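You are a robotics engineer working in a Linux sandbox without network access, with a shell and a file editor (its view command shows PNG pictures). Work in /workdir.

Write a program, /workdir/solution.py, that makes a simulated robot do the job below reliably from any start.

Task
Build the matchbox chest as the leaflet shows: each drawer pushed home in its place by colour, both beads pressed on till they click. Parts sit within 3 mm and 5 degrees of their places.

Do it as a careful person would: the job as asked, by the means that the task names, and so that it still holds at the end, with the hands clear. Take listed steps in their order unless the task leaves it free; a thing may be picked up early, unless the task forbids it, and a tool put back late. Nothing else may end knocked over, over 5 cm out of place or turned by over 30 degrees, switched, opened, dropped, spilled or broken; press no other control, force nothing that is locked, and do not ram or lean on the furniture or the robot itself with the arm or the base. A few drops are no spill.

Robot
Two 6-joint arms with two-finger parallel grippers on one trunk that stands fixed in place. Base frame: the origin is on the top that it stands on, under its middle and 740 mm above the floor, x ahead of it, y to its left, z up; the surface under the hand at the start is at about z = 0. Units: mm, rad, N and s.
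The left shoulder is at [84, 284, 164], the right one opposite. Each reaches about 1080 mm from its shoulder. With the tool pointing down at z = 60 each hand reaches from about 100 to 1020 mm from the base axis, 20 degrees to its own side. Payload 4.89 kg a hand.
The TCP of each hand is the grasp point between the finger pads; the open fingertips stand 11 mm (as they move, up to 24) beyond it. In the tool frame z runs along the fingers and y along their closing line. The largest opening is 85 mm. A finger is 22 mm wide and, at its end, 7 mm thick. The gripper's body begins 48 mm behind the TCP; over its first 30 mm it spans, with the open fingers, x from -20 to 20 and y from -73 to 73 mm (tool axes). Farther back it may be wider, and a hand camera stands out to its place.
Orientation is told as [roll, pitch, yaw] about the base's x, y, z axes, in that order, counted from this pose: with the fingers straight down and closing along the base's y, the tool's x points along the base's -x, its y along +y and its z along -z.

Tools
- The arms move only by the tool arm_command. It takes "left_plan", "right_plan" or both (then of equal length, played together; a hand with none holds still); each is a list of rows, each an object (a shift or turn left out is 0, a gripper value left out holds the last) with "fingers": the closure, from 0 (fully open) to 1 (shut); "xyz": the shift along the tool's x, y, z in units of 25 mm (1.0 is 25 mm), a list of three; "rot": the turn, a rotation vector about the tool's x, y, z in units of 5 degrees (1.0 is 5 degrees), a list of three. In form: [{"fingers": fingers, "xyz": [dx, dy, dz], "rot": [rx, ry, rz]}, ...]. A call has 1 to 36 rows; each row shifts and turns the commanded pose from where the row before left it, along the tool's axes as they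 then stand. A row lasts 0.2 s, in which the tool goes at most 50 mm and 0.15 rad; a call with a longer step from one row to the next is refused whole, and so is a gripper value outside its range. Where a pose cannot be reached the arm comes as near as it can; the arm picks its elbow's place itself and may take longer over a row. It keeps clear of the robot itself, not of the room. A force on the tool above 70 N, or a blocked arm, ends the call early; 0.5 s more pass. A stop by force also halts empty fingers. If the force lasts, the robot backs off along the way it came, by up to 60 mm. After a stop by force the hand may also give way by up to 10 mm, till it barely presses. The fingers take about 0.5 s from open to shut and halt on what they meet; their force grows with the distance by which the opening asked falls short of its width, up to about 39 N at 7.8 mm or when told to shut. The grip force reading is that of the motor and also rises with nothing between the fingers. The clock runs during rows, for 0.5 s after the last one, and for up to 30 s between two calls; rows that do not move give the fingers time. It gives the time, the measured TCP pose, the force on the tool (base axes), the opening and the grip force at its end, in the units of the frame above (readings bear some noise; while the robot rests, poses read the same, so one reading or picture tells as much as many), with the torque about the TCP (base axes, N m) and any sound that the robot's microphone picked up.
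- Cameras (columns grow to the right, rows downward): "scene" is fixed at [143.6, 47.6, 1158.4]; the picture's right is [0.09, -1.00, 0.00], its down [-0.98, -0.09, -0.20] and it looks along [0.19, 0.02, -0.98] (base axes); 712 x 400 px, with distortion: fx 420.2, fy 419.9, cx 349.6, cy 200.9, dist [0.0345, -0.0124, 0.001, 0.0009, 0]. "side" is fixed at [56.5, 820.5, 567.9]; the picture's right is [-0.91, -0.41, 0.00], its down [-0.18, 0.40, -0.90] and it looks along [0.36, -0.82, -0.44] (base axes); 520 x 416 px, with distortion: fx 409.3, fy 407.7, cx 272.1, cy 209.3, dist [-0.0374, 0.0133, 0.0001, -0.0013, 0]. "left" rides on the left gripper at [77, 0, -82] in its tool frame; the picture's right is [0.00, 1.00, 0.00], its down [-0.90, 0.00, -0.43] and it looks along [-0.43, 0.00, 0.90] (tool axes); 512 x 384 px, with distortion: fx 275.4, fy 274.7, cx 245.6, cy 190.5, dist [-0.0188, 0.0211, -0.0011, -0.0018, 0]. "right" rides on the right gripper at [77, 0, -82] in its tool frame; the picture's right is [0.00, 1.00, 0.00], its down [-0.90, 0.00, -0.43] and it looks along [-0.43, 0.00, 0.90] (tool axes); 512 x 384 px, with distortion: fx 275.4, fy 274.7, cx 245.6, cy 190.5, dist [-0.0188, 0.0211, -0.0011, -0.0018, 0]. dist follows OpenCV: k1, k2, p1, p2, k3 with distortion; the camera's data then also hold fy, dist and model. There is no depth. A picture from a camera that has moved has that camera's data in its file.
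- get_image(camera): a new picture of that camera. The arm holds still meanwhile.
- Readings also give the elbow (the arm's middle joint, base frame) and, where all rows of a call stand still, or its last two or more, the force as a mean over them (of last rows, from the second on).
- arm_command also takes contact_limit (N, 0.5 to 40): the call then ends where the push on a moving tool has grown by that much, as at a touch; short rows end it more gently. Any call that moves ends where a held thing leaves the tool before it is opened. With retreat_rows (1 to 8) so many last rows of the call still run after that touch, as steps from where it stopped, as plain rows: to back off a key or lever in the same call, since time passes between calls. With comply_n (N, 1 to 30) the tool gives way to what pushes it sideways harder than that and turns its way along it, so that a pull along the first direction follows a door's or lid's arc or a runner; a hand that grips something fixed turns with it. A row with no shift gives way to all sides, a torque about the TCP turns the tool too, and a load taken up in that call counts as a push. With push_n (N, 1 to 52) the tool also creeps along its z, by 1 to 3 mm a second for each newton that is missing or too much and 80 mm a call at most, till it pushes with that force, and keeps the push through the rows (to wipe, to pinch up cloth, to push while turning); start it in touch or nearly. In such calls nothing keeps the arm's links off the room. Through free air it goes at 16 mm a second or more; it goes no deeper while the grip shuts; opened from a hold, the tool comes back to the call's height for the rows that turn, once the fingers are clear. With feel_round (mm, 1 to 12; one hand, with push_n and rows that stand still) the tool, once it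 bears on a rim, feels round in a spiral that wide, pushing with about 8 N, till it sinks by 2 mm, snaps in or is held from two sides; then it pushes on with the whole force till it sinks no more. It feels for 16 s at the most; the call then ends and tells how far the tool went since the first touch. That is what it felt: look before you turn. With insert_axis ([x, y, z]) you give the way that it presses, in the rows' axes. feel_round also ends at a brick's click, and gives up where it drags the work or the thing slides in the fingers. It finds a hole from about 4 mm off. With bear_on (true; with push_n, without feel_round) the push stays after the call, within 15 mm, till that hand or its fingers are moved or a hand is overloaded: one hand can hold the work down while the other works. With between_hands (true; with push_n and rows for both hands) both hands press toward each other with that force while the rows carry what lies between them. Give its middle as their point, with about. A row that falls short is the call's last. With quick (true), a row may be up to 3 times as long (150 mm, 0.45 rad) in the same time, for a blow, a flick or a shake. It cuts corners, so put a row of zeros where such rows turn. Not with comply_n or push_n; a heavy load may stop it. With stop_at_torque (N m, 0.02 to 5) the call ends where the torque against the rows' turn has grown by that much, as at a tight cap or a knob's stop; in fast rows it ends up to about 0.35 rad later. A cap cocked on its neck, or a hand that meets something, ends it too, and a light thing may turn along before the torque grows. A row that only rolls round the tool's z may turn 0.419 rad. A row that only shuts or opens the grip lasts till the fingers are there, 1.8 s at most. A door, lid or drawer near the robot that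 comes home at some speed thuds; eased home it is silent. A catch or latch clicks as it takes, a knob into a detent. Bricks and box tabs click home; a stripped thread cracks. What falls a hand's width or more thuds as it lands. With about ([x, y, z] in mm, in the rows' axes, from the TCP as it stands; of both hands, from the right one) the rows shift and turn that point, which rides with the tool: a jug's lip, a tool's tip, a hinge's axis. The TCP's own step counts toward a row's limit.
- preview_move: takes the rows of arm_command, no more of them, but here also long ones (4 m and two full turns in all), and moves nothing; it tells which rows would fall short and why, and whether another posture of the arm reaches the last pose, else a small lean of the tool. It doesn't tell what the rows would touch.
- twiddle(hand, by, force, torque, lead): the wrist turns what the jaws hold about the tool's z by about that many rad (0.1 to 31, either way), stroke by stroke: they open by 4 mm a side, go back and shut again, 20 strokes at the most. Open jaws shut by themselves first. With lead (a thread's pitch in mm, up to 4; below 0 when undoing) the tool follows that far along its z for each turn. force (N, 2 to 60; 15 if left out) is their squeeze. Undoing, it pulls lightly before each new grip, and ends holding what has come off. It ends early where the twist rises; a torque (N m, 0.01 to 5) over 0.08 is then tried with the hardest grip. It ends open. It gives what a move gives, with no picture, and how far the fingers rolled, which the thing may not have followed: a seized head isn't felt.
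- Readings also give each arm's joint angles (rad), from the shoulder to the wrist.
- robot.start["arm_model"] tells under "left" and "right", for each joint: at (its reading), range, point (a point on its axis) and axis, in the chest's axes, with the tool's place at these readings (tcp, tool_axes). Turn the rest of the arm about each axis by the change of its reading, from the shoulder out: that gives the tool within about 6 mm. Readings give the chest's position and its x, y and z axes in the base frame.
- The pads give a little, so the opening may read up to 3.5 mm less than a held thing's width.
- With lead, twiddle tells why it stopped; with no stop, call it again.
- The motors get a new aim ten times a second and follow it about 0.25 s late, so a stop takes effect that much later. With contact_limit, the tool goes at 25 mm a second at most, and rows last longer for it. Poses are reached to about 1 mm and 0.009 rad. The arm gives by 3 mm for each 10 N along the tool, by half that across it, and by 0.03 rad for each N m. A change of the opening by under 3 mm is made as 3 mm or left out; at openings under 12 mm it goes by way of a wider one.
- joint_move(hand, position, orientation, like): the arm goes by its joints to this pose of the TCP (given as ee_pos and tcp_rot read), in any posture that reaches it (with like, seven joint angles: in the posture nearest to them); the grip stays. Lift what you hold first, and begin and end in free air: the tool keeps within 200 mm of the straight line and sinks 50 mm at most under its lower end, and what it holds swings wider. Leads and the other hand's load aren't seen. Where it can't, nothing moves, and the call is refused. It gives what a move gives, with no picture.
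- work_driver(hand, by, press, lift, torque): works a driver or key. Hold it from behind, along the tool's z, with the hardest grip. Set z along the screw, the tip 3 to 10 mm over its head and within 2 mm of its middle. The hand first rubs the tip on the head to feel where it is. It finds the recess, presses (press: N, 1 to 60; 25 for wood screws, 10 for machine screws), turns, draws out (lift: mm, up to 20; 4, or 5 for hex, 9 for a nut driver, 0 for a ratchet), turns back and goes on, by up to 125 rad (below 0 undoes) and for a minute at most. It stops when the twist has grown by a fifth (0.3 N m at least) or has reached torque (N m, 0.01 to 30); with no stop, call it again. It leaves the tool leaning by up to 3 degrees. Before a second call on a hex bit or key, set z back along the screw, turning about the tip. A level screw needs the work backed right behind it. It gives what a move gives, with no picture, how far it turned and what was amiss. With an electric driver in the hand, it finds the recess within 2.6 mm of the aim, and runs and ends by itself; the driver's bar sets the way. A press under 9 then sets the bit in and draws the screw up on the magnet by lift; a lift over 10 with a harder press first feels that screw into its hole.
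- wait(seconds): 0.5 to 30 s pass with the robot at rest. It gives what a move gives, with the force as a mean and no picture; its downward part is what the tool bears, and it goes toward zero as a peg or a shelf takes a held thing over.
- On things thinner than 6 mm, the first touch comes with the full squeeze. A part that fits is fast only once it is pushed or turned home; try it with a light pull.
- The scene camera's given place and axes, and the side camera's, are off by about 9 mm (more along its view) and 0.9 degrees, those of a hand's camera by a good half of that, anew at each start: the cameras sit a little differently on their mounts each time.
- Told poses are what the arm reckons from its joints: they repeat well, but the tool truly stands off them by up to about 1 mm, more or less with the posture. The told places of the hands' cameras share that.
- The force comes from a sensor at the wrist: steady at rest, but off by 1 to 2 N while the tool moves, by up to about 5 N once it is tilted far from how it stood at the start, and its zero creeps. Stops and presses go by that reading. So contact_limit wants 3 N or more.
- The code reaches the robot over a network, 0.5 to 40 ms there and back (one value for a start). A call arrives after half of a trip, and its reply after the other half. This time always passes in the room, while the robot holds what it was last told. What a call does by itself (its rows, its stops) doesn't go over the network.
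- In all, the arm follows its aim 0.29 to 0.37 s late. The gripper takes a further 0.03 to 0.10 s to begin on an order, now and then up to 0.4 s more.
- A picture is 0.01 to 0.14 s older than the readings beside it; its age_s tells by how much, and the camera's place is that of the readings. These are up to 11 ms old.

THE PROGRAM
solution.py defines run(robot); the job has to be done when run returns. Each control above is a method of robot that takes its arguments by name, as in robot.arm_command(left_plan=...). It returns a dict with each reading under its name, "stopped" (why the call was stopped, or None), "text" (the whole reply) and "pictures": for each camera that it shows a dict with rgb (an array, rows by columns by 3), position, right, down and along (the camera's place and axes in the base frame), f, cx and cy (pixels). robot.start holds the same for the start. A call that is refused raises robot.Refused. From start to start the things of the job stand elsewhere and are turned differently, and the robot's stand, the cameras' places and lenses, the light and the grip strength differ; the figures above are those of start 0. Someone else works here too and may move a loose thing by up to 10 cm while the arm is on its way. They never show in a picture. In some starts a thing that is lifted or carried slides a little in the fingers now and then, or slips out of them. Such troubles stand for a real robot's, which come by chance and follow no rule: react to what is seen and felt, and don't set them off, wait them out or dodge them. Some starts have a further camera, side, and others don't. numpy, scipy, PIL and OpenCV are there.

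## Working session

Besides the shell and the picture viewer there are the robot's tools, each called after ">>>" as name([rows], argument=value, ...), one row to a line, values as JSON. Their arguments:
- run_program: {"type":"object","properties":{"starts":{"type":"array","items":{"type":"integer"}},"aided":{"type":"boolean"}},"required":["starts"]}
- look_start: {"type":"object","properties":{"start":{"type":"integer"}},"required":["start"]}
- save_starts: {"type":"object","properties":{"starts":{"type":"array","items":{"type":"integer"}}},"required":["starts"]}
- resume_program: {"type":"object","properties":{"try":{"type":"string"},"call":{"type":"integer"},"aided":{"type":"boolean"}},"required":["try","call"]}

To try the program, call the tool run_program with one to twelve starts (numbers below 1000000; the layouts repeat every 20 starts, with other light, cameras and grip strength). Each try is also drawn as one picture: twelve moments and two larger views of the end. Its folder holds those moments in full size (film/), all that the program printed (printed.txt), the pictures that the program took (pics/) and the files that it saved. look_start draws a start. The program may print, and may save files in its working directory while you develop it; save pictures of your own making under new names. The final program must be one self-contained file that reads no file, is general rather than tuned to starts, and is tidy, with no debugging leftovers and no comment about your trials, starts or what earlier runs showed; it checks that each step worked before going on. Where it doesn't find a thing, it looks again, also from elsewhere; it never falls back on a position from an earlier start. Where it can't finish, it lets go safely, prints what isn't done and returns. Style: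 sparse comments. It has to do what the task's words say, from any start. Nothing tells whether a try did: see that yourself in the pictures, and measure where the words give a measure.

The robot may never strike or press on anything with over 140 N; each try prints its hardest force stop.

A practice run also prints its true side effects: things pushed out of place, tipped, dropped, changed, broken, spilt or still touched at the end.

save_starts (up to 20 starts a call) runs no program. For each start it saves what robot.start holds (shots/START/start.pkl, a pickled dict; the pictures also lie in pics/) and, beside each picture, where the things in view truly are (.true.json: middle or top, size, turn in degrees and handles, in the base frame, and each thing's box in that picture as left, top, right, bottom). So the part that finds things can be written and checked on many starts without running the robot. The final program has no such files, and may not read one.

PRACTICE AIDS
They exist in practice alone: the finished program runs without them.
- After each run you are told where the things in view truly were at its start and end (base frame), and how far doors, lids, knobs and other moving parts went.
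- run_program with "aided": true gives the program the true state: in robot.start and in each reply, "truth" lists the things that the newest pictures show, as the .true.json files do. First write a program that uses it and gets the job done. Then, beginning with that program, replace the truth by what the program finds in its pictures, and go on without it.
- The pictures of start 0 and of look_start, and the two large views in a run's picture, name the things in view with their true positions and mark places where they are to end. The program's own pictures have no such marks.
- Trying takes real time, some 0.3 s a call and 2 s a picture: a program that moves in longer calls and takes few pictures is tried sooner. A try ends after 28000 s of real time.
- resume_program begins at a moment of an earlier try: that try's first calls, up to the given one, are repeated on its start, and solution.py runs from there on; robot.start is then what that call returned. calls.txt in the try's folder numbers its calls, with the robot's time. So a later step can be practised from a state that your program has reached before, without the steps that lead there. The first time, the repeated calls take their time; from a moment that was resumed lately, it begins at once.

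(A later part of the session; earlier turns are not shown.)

```bash
cd /workdir && cat src/e_arm.py src/f_grips.py
```

```text
# ---------------------------------------------------------------- moving

class Trouble(Exception):
    """A step did not go as planned."""


class Arm:
    def __init__(self, robot, side, world):
        self.robot, self.side, self.world = robot, side, world
        self.sign = 1 if side == "left" else -1
        self.camera = Camera()
        self.home = tool_pose((330, 500 * self.sign, 270), 0)
        self.held = self.hold = self.gripped = self.width = self.lost = None
        self.read(robot.start)
        self.aim = self.T  # the commanded pose, from which the rows count
        self.asked_from, self.unreached = self.T, []

    def read(self, reply):
        turned = Rotation.from_euler("xyz", reply[f"{self.side}_tcp_rot"]).as_matrix()
        self.T = pose(reply[f"{self.side}_ee_pos"], turned @ DOWN)
        self.opening = reply[f"{self.side}_opening"]
        self.force = np.array(reply[f"{self.side}_ft_force"])
        if self.held:
            self.held.T = self.T @ self.hold

    def command(self, rows, **options):
        before, reply = self.T, self.robot.arm_command(**{f"{self.side}_plan": rows}, **options)
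        self.read(reply)
        for row in rows:
            turned = Rotation.from_rotvec(np.multiply(row.get("rot", 0 * Z), 5), degrees=True)
            self.aim = self.aim @ pose(np.multiply(row.get("xyz", 0 * Z), 25), turned.as_matrix())
        distance, angle = gap(self.aim, self.T)
        if reply["stopped"] or distance > 1.5 or angle > 1:
            self.aim = self.T
        else:
            shifted, turned = 0.3 * (np.array(gap(before, self.T)) > 2)
            error = Rotation.from_rotvec(turned * turn_between(self.aim, self.T))
            self.aim = self.aim @ pose(shifted * (inv(self.aim) @ self.T)[:3, 3], error.as_matrix())
        if self.held and self.opening < self.gripped - min(3.0, self.gripped / 2):
            part = self.held
            dbg('DROP', part, self.opening)  #DEV
            self.held, self.lost, part.T = None, (part, part.middle), None
            raise Trouble(f"the {part.name} slipped out of the fingers")
        return reply

    def fingers(self, opening):
        if abs(opening - self.opening) > 2:
            self.command([{"fingers": float(np.clip(1 - opening / 85, 0, 1))}])

    def grab(self, part, hold, width):
        """Shut on the part; tells whether something of its width is held."""
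        self.fingers(width - 9)
        self.command([{}, {}])
        if not width - min(4.5, width - 1) < self.opening < width + 2:
            return False
        self.held, self.hold, self.gripped, self.width = part, hold, self.opening, width
        return True

    def let_go(self, opening):
        self.held = None
        self.fingers(opening)

    def carries_at(self, T):
        self.hold, self.held.T = inv(self.T) @ T, T

    def picture(self):
        picture = self.robot.get_image(camera=self.side)["pictures"][self.side]
        return View(picture, self.camera, self.T, self.width + 2 if self.held else self.opening)

    def azimuth(self, T):
        wrist = (T[:3, 3] - 242 * T[:3, 2])[:2] - BASES[self.side]
        return np.degrees(np.arctan2(wrist[1], wrist[0]) + self.sign * np.arcsin(min(1, 127 / norm(wrist))))

    def wind(self, T):
        """How far the last joint is turned at this pose."""
        x, y, _ = turn("z", self.azimuth(T))[:3, 1] @ T[:3, :3]
        return np.degrees(np.arctan2(-x, y))

    def stop(self, T):
        """Position and angles of a pose, its yaw within the range of the wrist."""
        angles, yaw = tool_angles(T), self.azimuth(T) + self.wind(T)
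        angles[0] = yaw + wrap(angles[0] - yaw)
        return np.r_[T[:3, 3], angles]

    def roundabout(self, start, end):
        """Stops that have the hand do its turning away from the robot's own body."""
        stops = [np.r_[370, np.clip((start[1] + end[1]) / 2, -300, 300), stop[2:]] for stop in (start, end)]
        for stop in stops:
            azimuth = self.azimuth(tool_pose(stop[:3], *stop[3:]))
            stop[3] = np.clip(stop[3], azimuth - 150, azimuth + 150)
        return [start, *stops, end]

    def skin(self, opening=None):
        """Points on the hand and on what it holds; given an opening, on the empty hand."""
        points = hand_skin(round(self.opening if opening is None else opening))
        return np.vstack([points, apply(self.hold, self.held.shape.skin)]) if self.held and opening is None else points

    def clearance(self, T, opening=None, without=None):
        """How far the hand, its wrist and what it holds would be from everything else at this pose."""
        things = [thing for thing in self.world.others(self.held) if thing is not without] + self.world.fixed
        elbow_axis = turn("z", self.azimuth(T))[:3, 1]
        back = np.cross(elbow_axis, T[:3, 2])
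        joint = T[:3, 3] - 242 * T[:3, 2] + 100 * back / max(norm(back), 0.1)
        wrist = joint + np.outer([0, 64, 127], self.sign * elbow_axis)
        return min(self.world.clearance(apply(T, self.skin(opening)), things + self.world.robot),
                   self.world.clearance(wrist, things, 100) - 70)

    def path(self, stops, step=40.0, angle=7.5):
        poses = []
        for a, b in zip(stops, stops[1:]):
            n = int(max(norm((b - a)[:3]) / step, norm((b - a)[3:]) / angle)) + 1
            poses += [tool_pose(s[:3], *s[3:]) for s in np.linspace(a, b, n + 1)[1:]]
        return poses

    def rows(self, poses):
        return [{"xyz": ((inv(A) @ B)[:3, 3] / 25).tolist(), "rot": (turn_between(A, B) / np.radians(5)).tolist()}
                for A, B in zip([self.aim] + poses, poses)]

    def in_reach(self, stops):
        stops, coarse = [self.stop(self.aim), *stops], 1.0
        while len(self.path(stops, 60 * coarse, 20 * coarse)) > 36:
            coarse *= 1.3
        rows = self.rows(self.path(stops, 60 * coarse, 20 * coarse))
        try:
            text = self.robot.preview_move(**{f"{self.side}_plan": rows})["text"]
        except self.robot.Refused:
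            return False
        if "short" in text: dbg('reach', self.side, stops[-1].round(), text[text.find('(row'):][:70])  #DEV
        return "short" not in text

    def reaches(self, *tools):
        """Can the arm, from where it is, come down to each of these poses in turn?"""
        if gap(self.asked_from, self.T)[0] > 2:
            self.asked_from, self.unreached = self.T, []
        if any(np.less(gap(tool, T), (15, 8)).all() for tool, T in product(tools, self.unreached)):
            return False
        stops = [self.stop(shift(z=max(0, 200 - self.T[2, 3])) @ self.T)]
        for tool in tools:
            hover = tool @ shift(z=-45)
            high = self.stop(shift(z=max(0, 150 - hover[2, 3])) @ hover)
            stops += [*self.roundabout(stops[-1], high)[1:], self.stop(hover), self.stop(tool @ shift(z=3))]
            if not self.in_reach(stops):
                self.unreached.append(tool)
                return False
            stops += [self.stop(hover), high]
        return True

    def follow(self, stops, **options):
        rows = self.rows(self.path([self.stop(self.aim), *stops])) + [{}, {}]
        for first in range(0, len(rows), 36):
            reply = self.command(rows[first:first + 36], **options)
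            if reply["stopped"]:
                raise Trouble(f"the {self.side} arm was {reply['stopped']}")

    def routes(self, goal):
        """Ways to the goal that keep clear of all that is known: up, across and down, the lowest first."""
        start, end = self.stop(self.T), self.stop(goal)
        ends = [(T, self.clearance(T) - 1.5) for T in (self.T, goal)]
        if ends[1][1] < -1:
            return

        def clear(T):
            return self.clearance(T) > min(10, *(margin + 0.1 * norm((T - E)[:2, 3]) for E, margin in ends))

        hang = max(-(self.skin() @ T[2, :3]).min() for T in (self.T, goal))
        windings = [0] if abs(end - start)[3] < 120 else [0, -360 * np.sign(end - start)[3]]
        for winding, detour, floors in product(windings, (False, True), ((60, 90, 120, 140, 165), (200,))):
            end[3] = self.stop(goal)[3] + winding
            for floor in floors:
                stops = np.array(self.roundabout(start, end) if detour else [start, end])
                stops[:, 2] = np.maximum(stops[:, 2], floor + hang)
                if all(clear(T) for T in self.path([start, *stops, end], 15, 6)):
                    yield [*stops, end.copy()]
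                    break

    def go(self, goal):
        """Travel to the goal; False, with nothing moved, where there is no way."""
        for stops in self.routes(goal):
            if self.in_reach(stops):
                self.follow(stops)
                return True
        return False

    def travel(self, goal):
        if not self.go(goal):
            raise Trouble(f"the {self.side} arm finds no way to {goal[:3, 3].round()}")

    def move(self, goal, **options):
        """A short way in a straight line."""
        start, end = self.stop(self.aim), self.stop(goal)
        end[3] = start[3] + wrap(end[3] - start[3])
        self.follow([end], **options)

    def settle(self, goal, way):
        """Come to the goal along the way, once more if the hand stands off that line."""
        for _ in range(4):
            self.move(shift(*-4 * way) @ goal, contact_limit=7)
            self.move(goal, contact_limit=7)
            if norm(np.cross((self.T - goal)[:3, 3], way)) < 0.6 and gap(self.T, goal)[1] < 0.55:
                break
        dbg('settle', _, (self.T - goal)[:3, 3].round(1), round(gap(self.T, goal)[1], 2))  #DEV

    def feel(self, way, limit):
        """Shift by way, till the push has grown by limit; tells whether it did."""
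        n = int(norm(way) / 4) + 1
        reply = self.command([{"xyz": (way @ self.aim[:3, :3] / n / 25).tolist()}] * n + [{}, {}], contact_limit=limit)
        return bool(reply["stopped"])

    def push(self, way, idle):
        """Shift by way; tells whether the hand then bears against something, however light."""
        if self.feel(way, 4):
            return True
        self.command([{}] * 4)
        dbg('push', way.round(1), (self.force - idle).round(1))  #DEV
        return (idle - self.force) @ way > 0.9 * norm(way)

    def idle_force(self):
        self.command([{}] * 4)
        return self.force

    def unload(self):
        """Lower what is held till it bears on something, and let go."""
        if self.held:
            any(self.feel(-100 * Z, 5) for _ in range(4))
            self.let_go(85)
            self.move(self.T @ shift(z=-50))

    def park(self):
        if gap(self.T, self.home)[0] > 20 and not self.go(self.home):
            self.move(shift(z=max(0, 260 - self.T[2, 3])) @ self.T)
            self.read(self.robot.joint_move(hand=self.side, position=self.home[:3, 3].tolist(), orientation=[0, 0, 0],
                                            like=list(self.robot.start[f"{self.side}_joint angles"])))
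            self.aim = self.T


# ---------------------------------------------------------------- grips and seats

Grip = namedtuple("Grip", "cost tool width")  # tool: the hand's pose in the part's axes
Take = namedtuple("Take", "start grip opening")  # start: the part's pose
Plan = namedtuple("Plan", "arm take spin spot")  # it ends in the seat, turned by spin, or at a spot in the open

# way: the direction in; rim, releases: distances from home at which the part meets its seat and may be let go;
# slack: how much sooner it may stop; beside: a shift that sets it on the rim; steps: of the search for the hole;
# view: yaw and lean of the hand that looks at the seat
Fitting = namedtuple("Fitting", "way rim releases slack beside spins steps view")


class Seat:
    def __init__(self, name, pool, support, offset):
        self.name, self.pool, self.support, self.offset = name, pool, support, offset
        self.part, self.done = None, False
        self.fitting = FITTINGS[pool[0].shape]
        self.rim = self.fitting.rim or POST_TOP - offset[2, 3]
        self.entry = self.rim + 5

    @property
    def home(self):
        return self.support.part.T @ self.offset

    def short_of_home(self, distance):
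        return self.home @ shift(*-distance * self.fitting.way)


def grips(point, width, yaws, leans, depths, sides=(0,), cost=0.0):
    """Fingertips by depth past the point and by side beside it; the first of each choice is liked best."""
    found = []
    for (i, yaw), lean, (j, depth), side in product(enumerate(yaws), leans, enumerate(depths), sides):
        tool = tool_pose(point, yaw, lean) @ shift(side, 0, depth - tip_length(width))
        found.append(Grip(cost + i + abs(lean - leans[0]) / 10 + j + abs(side) / (width / 4), tool, width))
    return found


ALL_ROUND = [0, *(s * a for a in range(15, 181, 15) for s in (1, -1))][:-1]
GRIPS = {
    STOREY: grips((0, 0, 13.5), 58, (-90, 90), (0, 12, -12, 25, -25, 40, -40), (4, -3), (0, 15, -15, 30, -30)),
    TOP: grips((0, 0, 4.5), 59, (-90, 90), (0, 12, -12, 25, -25), (2, -0.5, -3), (0, 15, -15, 30, -30)),
    CREST: grips((0, 0, 26), 5.2, (-90, 90), (0, 15, -15, 30, -30), (7,))
    + grips((0, 0, 10.25), 72, (0, 180), (90, -90), (1.2,), (0, 6, -6)),
    BEAD: grips((0, 0, 7), 16, (0, 180), ALL_ROUND, (4, 2), (0, 3, -3, 5, -5)),
    DRAWER: grips((-21, 0, 10), 46.4, (0,), (20, 10, 30, 0, 40), (4, 1))
    + grips((0, 0, 10), 46.4, (0, 180), ALL_ROUND, (5, 0), (0, 12, -12), 5)
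    + grips((-5.3, 0, 10), 63.9, (90, -90), ALL_ROUND, (5, 1), (0,), 7),
}
FITTINGS = {
    STOREY: Fitting(-Z, None, (0,), 8, None, (0,), (1.3, 1.3), (-90, 0)),
    TOP: Fitting(-Z, None, (0,), 8, None, (0,), (1.3, 1.3), (-90, 0)),
    CREST: Fitting(-Z, 8, (0,), 4.5, -6.5 * X, (0, 180), (0.6, 1.0), (-90, 0)),
    BEAD: Fitting(-Z, 10, (2, 3.5, 5), 4, 4.7 * Y, range(0, 360, 30), (0.8, 0.8), (0, 0)),
    DRAWER: Fitting(X, 53, range(18, 31, 2), 2.5, None, (0,), (1.2, 0.9), (0, 22)),
}
NUDGES = ((0, 0), (1, 0), (-1, 0), (0, 1), (0, -1), (0, 0), (1, 1), (-1, -1), (1, -1), (-1, 1),
          (0, 0), (2, 0), (-2, 0), (0, 2), (0, -2))
```

```bash
cd /workdir && sed -n 1,340p src/g_task.py
```

```text
# ---------------------------------------------------------------- the job

SPOT_YAWS = (0, 30, -30, 60, -60, 90, -90, 135, -135, 180)
HANDOVER = (370, 0, 215)
LOOSE_BEAD = 7  # this far above its home, a bead is not on its post
LENS = np.array([77.0, 0, -82])
SURVEY = ((338, 200, 320, 0, -20, 0), (338, -50, 320, 0, -20, 0), (298, 50, 272, -80, -15, 0), (366, 18, 185, -85, 5, 0),
          (385, -83, 190, -40, -20, 0), (291, -30, 170, 0, 22, 0), (340, -99, 175, 0, 0, 20), (339, 59, 175, 0, 0, -20),
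          (385, -57, 190, 40, -20, 0), (362, -97, 185, 80, 5, 0), (327, 100, 270, 70, -15, 0), (318, 230, 230, 0, 0, 0))


def aimed(eye, target, yaw):
    """Tool pose that has the camera at eye and the target just under the fingertips in its picture."""
    d = (target - eye) @ turn("z", yaw)[:3, :3] / norm(target - eye)
    T = tool_pose((0, 0, 0), yaw, np.degrees(np.arcsin(d[0])) - 18, np.degrees(np.arctan2(d[1], -d[2])))
    T[:3, 3] = eye - apply(T, LENS)
    return T


class Builder:
    def __init__(self, robot):
        self.robot = robot
        self.world = World()
        self.left, self.right = self.arms = [Arm(robot, side, self.world) for side in ("left", "right")]
        self.arm, self.inspected, self.searches = self.right, None, 0
        world = self.world
        base = SimpleNamespace(part=world.plinth)
        storeys = [Seat(f"storey {k + 1}", world.storeys, base, shift(z=12 + 27 * k)) for k in range(3)]
        top = Seat("top", [world.top], base, shift(z=93))
        beads = [Seat(f"{side} bead", world.beads, base, shift(0, y, 102)) for side, y in (("left", POST_Y), ("right", -POST_Y))]
        drawers = [Seat(f"{colour} drawer of {storey.name}", [d for d in world.drawers if d.colour == colour], storey, shift(-0.8, y, 2.5))
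                   for storey, row in zip(storeys, LEAFLET_ROWS) for colour, y in zip(row, (BAY_Y, -BAY_Y))]
        self.seats = [*storeys, top, *beads, Seat("crest", [world.crest], top, shift(18, 0, 1)), *drawers]

    def partner(self, arm):
        return self.left if arm is self.right else self.right

    def use(self, arm):
        self.partner(arm).park()
        self.arm = arm
        return arm

    def nearest(self, point):
        """Both arms, the one on the point's side first."""
        return self.arms if point[1] > self.world.board[1, 3] + 60 else self.arms[::-1]

    # ---- looking

    def tour(self, arm):
        self.use(arm).fingers(85)
        views = []
        for x, y, z, yaw, lean, roll in SURVEY:
            if arm.go(tool_pose((x, arm.sign * (y + 90) - 90, z), arm.sign * yaw, lean, arm.sign * roll)):
                views.append(arm.picture())
        return views

    def survey(self):
        world = self.world
        for arm in self.arms:
            arm.move(shift(min(0, 380 - arm.T[0, 3])) @ arm.T)
        views, cloud = [], []
        for arm in (self.right, self.left):
            views.append(self.tour(arm))
            cloud.append(calibrate(arm.camera, views[-1]))
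            dbg('cal', arm.side, arm.camera.correction[:3, 3].round(1), len(cloud[-1]))  #DEV
        views = views[0] + views[1]
        if not world.find(world.plinth, views) and not world.find(world.plinth, self.tour(self.right)):
            raise Trouble("the plinth is not to be seen")
        world.lay_out(np.vstack(cloud))
        views += self.scan(apply(world.board, [(0, 370, 0), (0, -370, 0)]), (180, 90, -90))
        for part in world.loose:
            world.find(part, views)
            dbg('found', part)  #DEV

    def look(self, arm, target, azimuth, elevation, distance):
        """A picture of the target from that side, if the hand can get there."""
        eye = target + distance * turn("yz", (-elevation, azimuth))[:3, 0]
        now = tool_angles(arm.T)[0]

        def effort(T):
            yaw, lean, roll = tool_angles(T)
            return np.hypot(lean, roll) + 0.12 * abs(wrap(yaw - now))

        poses = sorted((aimed(eye, target, yaw) for yaw in range(0, 360, 30)), key=effort)
        for T in [T for T in poses if abs(arm.wind(T)) < 150 and T[2, 3] < 350 and arm.clearance(T) > 15][:3]:
            if arm.go(T):
                return arm.picture()
        return None

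    def scan(self, places, azimuths):
        views = []
        for place in places:
            arm = self.use(self.nearest(place)[0])
            arm.fingers(85)
            views += [self.look(arm, place, azimuth, 66, 320) for azimuth in azimuths]
        return [view for view in views if view]

    def search(self, part, near=None):
        """Find a part anew: about where it was, then everywhere, each time from other sides."""
        world, part.T = self.world, None
        azimuths = np.array([180, 90, 0, -90]) + 25 * self.searches
        self.searches += 1
        areas = [apply(world.board, [(-50, y, 0) for y in (340, 130, -130, -340)])]
        if near is not None:
            areas.insert(0, [np.array([np.clip(near[0], 200, 440), near[1], 20])])
        for places in areas:
            views = self.scan(places, azimuths)
            for tumbled in {part.tumbled, True}:
                if world.find(part, views, tumbled):
                    part.tumbled = tumbled
                    return True
        return False

    def strays(self, views):
        """Loose parts that should show in the views and don't."""
        lost = []
        for part in self.world.others():
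            others = self.world.others(part)
            near = [v for v in views if not part.placed and norm(v.eye[:3, 3] - part.middle) < 300
                    and len(visible_edges(part, part.T, v, others)[0]) > (20 if part.shape is BEAD else 50)]
            if near and fit(part, part.T, near, others, (3, 1.5), (2, 2, 2, 3, 3, 3))[1] < 0.25:
                lost.append(part)
        return lost

    def examine(self, arm, part):
        """Look at a part closely from several sides, to know just how it lies; False if it is gone."""
        world, shape = self.world, part.shape
        elevation, distance = {BEAD: (52, 150), STOREY: (50, 220), TOP: (62, 220)}.get(shape, (60, 190))
        facing = heading(part.T) if shape is not BEAD else 0
        self.use(arm).fingers(85)
        views = []
        for azimuth in facing + np.array([180, 0, 90, -90]):
            looks = (self.look(arm, part.middle, azimuth + aside, elevation + higher, distance + 4 * higher)
                     for aside, higher in ((0, 0), (25, 0), (-25, 0), (0, 14)))
            views += islice(filter(None, looks), 1)
            if len(views) > 1 and (shape is CREST or abs(evidence(part, part.T, views, world.others(part))) > 0.25):
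                break
        if not views:
            raise Trouble(f"the {part.name} can't be looked at")
        up = "xyz"[np.argmax(abs(part.T[2, :3]))]
        turns = [turn(up, angle) for angle in range(0, 360, {DRAWER: 90, STOREY: 180, TOP: 180}.get(shape, 360))]
        if part.tumbled and shape is DRAWER:
            turns += [turned @ turn("x", 180) for turned in turns]
        guesses = [part.T @ shift(*shape.middle) @ turned @ shift(*-shape.middle) for turned in turns]
        score, T = world.best_of(part, guesses, views)
        found = score > 0.4
        if found:
            part.T = T
        dbg('examined', part, round(score, 2), len(views))  #DEV
        lost = [other for other in self.strays(views) if other is not part] + ([] if found else [part])
        self.recover(lost)
        return not lost

    def recover(self, lost):
        places = [part.middle for part in lost]
        for part in lost:
            dbg('lost', part)  #DEV
            part.T = None
        for part, place in zip(lost, places):
            self.search(part, place)
            dbg('found again', part)  #DEV

    def inspect(self, arm, seat, tool=None):
        """Pictures of a seat from both sides, best with the hand turned as it will work there."""
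        tool = tool_pose((0, 0, 0), *seat.fitting.view) if tool is None else tool
        target = apply(seat.home, {STOREY: 20 * Z, DRAWER: -27 * X}.get(seat.pool[0].shape, 0 * Z))
        self.use(arm).fingers(85)
        views = []
        for side in (-70, 70, 0):
            for distance in (150, 180, 210, 250):
                T = pose((0, 0, 0), tool[:3, :3])
                T[:3, 3] = target - apply(T, LENS + distance * np.array([-0.33, 0, 0.94]) + side * distance / 180 * Y)
                if arm.clearance(T) > 15 and arm.go(T):
                    views.append(arm.picture())
                    break
        self.inspected = arm, tool, seat, views
        return views

    def refit(self, views, seat, level=True):
        """Fit the chest as a whole, then the part that bears the seat, which has some play."""
        world, support = self.world, seat.support.part

        def carry(moved, T):
            moved.T = T
            for other in self.seats:
                if other.part and other.part is not moved:
                    other.part.T = other.home

        carry(world.plinth, world.plinth.T)
        T, share = fit(world.plinth, world.plinth.T, views, world.others(), (3, 1.5, 1), (2, 2, 1, 0.01, 0.01, 1), world.stack()[1:])
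        dbg('chest', T[:3, 3].round(2), round(heading(T), 2), round(share, 2))  #DEV
        if share > 0.25:
            carry(world.plinth, shift(*T[:3, 3]) @ turn("z", heading(T)))
            T, share = fit(support, support.T, views, world.others(), (1.5, 1), (0.15, 0.15, 0.01, 0.01, 0.01, 0.1))
            dbg('support', (T - support.T)[:3, 3].round(2), round(heading(T), 2), round(share, 2))  #DEV
            if level:
                T[2, 3] += BOARD_TOP - world.plinth.T[2, 3]
                world.plinth.T[2, 3] = BOARD_TOP
                carry(support, T)

    def shortfall(self, seat, part, views):
        """How far the part is seen to be from home, along its way in; None if it isn't on that way."""
        way, home, others = seat.fitting.way, seat.home, self.world.others(part)
        probe, give, best = part, [*np.where(way, 10, 1), 2, 2, 2], 0.4
        if part.shape is DRAWER:
            probe, give, best = Part("knob", KNOB_ALONE, None, home), (10, 0.3, 0.3, 0.01, 0.01, 0.01), 0.22
        found = None
        for short in np.arange(0, seat.entry, 7):
            T, share = fit(probe, home @ shift(*-short * way), views, others, (4, 2, 1), give)
            offset = (inv(home) @ T)[:3, 3]
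            if short == 0 or share > best: dbg('verify', part.name, short, offset.round(2), round(gap(T, home)[1], 1), round(share, 2))  #DEV
            if share > best and norm(np.cross(offset, way)) < 3 and offset @ way < 4:
                found, best = -offset @ way, share + 0.05
        return found

    # ---- planning

    def takes(self, arm, part):
        """Grips, the best first, with which the hand fits round the part as it lies."""
        options = []
        for spin, grip in product(range(0, 180, 30) if part.shape is BEAD else (0,), GRIPS[part.shape]):
            start = part.T @ turn("z", spin)
            tool = start @ grip.tool
            lean = np.degrees(np.arccos(np.clip(-tool[2, 2], -1, 1)))
            if lean < 55 and abs(tool[2, 1]) < 0.45 and abs(arm.wind(tool)) < 168:
                cost = grip.cost + max(0, lean - 25) / 5 + abs(arm.wind(tool)) / 300
                options += [(cost + k, Take(start, grip, min(85, grip.width + spare))) for k, spare in enumerate((14, 8))]
        for _, take in sorted(options, key=lambda option: option[0]):
            tool = take.start @ take.grip.tool
            if all(arm.clearance(tool @ shift(z=-back), take.opening) > 2.4 for back in (0, 12, 28, 45)):
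                if arm.clearance(tool, take.grip.width, part) > 1.8:
                    yield take

    def can_let_go(self, arm, part, tool, width):
        return abs(arm.wind(tool)) < 168 and all(arm.clearance(tool, width + spare, part) > 2.2 for spare in (0, 9))

    def release(self, arm, part, seat, tool, width):
        """How far short of home the hand has to let go; None if it can't put the part in."""
        for short in seat.fitting.releases:
            T = seat.short_of_home(short) @ tool
            if T[2, 2] < 0.05 and self.can_let_go(arm, part, T, width):
                return short
        return None

    def blockers(self, seat):
        """Loose parts that lie where the hand and its part have to pass on their way in."""
        shape = seat.pool[0].shape
        grip = GRIPS[shape][0]
        points = np.vstack([apply(grip.tool, hand_skin(round(grip.width + 9))), shape.skin])
        shorts = np.linspace(seat.fitting.releases[0], seat.entry + 20, 8)
        swept = np.vstack([apply(seat.short_of_home(short), points) for short in shorts])
        return [part for part in self.world.others() if not part.placed and separation(swept, [part], 5) < 4]

    def direct(self, arm, part, seat):
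        """Plans to take the part straight to its seat."""
        for take in self.takes(arm, part):
            grip = take.grip

            def awkwardness(spin):
                return abs(tool_angles(seat.home @ spin @ grip.tool)[0] + 60 * arm.sign * (grip.tool[2, 2] > -0.6))

            for spin in sorted((turn("z", angle) for angle in seat.fitting.spins), key=awkwardness):
                short = self.release(arm, part, seat, spin @ grip.tool, grip.width)
                if short is not None:
                    first, last = (seat.short_of_home(way) @ spin @ grip.tool for way in (seat.entry + 14, short))
                    if arm.clearance(first, grip.width, part) > 2.2 and arm.reaches(take.start @ grip.tool, last):
                        yield Plan(arm, take, spin, None)

    def spots(self, arm, part, tipped):
        """Poses in which the part may be put down: on the board, in easy reach, away from all else."""
        world, radius = self.world, part.shape.radius
        grid = product(range(-125, 71, 10), [y for y in range(-350, 351, 10) if abs(y) > 110 + radius], (0,))
        places = apply(world.board, list(grid))[:, :2]
        own, other = (norm(places - BASES[a.side], axis=1) for a in (arm, self.partner(arm)))
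        away = norm(places - part.middle[:2], axis=1)
        things = np.vstack([apply(t.T, t.shape.skin[::3])[:, :2] for t in world.others(part) + world.fixed[3:]])
        room = KDTree(things).query(places)[0] - radius
        free = (places[:, 0] > 260) & (own > 300) & (other > 440) & (room > 10) & ((away > 50) | bool(arm.held))
        poses = []
        while free.any() and len(poses) < 3 * len(SPOT_YAWS):
            place = places[free][np.argmax((np.minimum(room, 80) - 0.08 * away)[free])]
            poses += [world.rest(part.shape, place, turn("z", yaw) @ tipped) for yaw in SPOT_YAWS]
            free &= norm(places - place, axis=1) > 80
        return poses

    def can_put_down(self, arm, part, tool, width):
        return tool[2, 2] < -0.57 and abs(tool[2, 1]) < 0.2 and self.can_let_go(arm, part, tool, width)

    def staged(self, arm, part, tipped):
        """Plans to put the part down in the open, where it is better to take."""
        spots = self.spots(arm, part, tipped)
        for take in self.takes(arm, part):
            for spot in spots:
                tool = spot @ take.grip.tool
                if self.can_put_down(arm, part, tool, take.grip.width) and arm.reaches(take.start @ take.grip.tool, tool):
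                    yield Plan(arm, take, None, spot)

    def plans(self, part, seat):
        """Plans for the part, the best first; with no seat, only to move it out of the way."""
        arms = self.nearest(part.middle)
        for arm in (*arms, arms[0]) if seat else ():
            yield from self.direct(self.use(arm), part, seat)
        for tipped, arm in product(part.shape.lies, arms):
            if tipped[2, 2] > part.T[2, 2] - 0.4:
                yield from self.staged(self.use(arm), part, tipped)
        if part.shape is BEAD and part.T[2, 2] < 0.5:
            part.T = shift(*part.middle - BEAD.middle)  # it is round enough to be moved by any grip
            yield from self.plans(part, None)

    # ---- handling

    def pick(self, arm, part, take):
        """Take the part; False if it has been moved meanwhile or isn't held."""
        world, grip, part.T = self.world, take.grip, take.start
        hover = part.T @ grip.tool @ shift(z=-45)
        self.use(arm).fingers(85 if arm.clearance(hover, 85) > 5 else take.opening)
        arm.travel(hover)
        view = arm.picture()
        turning = 0.3 if part.shape is BEAD else 1.0
        T, share = fit(part, part.T, [view], world.others(part), (5, 2, 1), (1.5, 1.5, 0.7, 0.5 * turning, 0.5 * turning, 2 * turning))
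        dbg('hover', part.name, (T - part.T)[:3, 3].round(2), np.round(gap(T, part.T), 2), round(share, 2))  #DEV
        lost = [other for other in self.strays([view]) if other is not part] + ([] if share > 0.25 else [part])
        if lost:
            self.recover(lost)
            return False
        if T[2, 2] > 0.999 and abs(T[2, 3] - BOARD_TOP) < 1.5 and part.shape is not CREST:
            T = shift(*T[:2, 3], BOARD_TOP) @ turn("z", heading(T))
        part.T = T
        tool = T @ grip.tool
        arm.fingers(take.opening)
        arm.move(tool @ shift(z=-30))
        arm.feel(tool[:3, 3] - arm.aim[:3, 3], 5)
        miss = apply(inv(arm.T), tool[:3, 3])
        dbg('down', miss.round(2), arm.force)  #DEV
        if norm(miss) < 2.5 and arm.grab(part, shift(miss[0], 0, miss[2]) @ inv(grip.tool), grip.width):
            arm.move(shift(z=35) @ arm.T)
            return True
        dbg('not gripped', arm.opening)  #DEV
```

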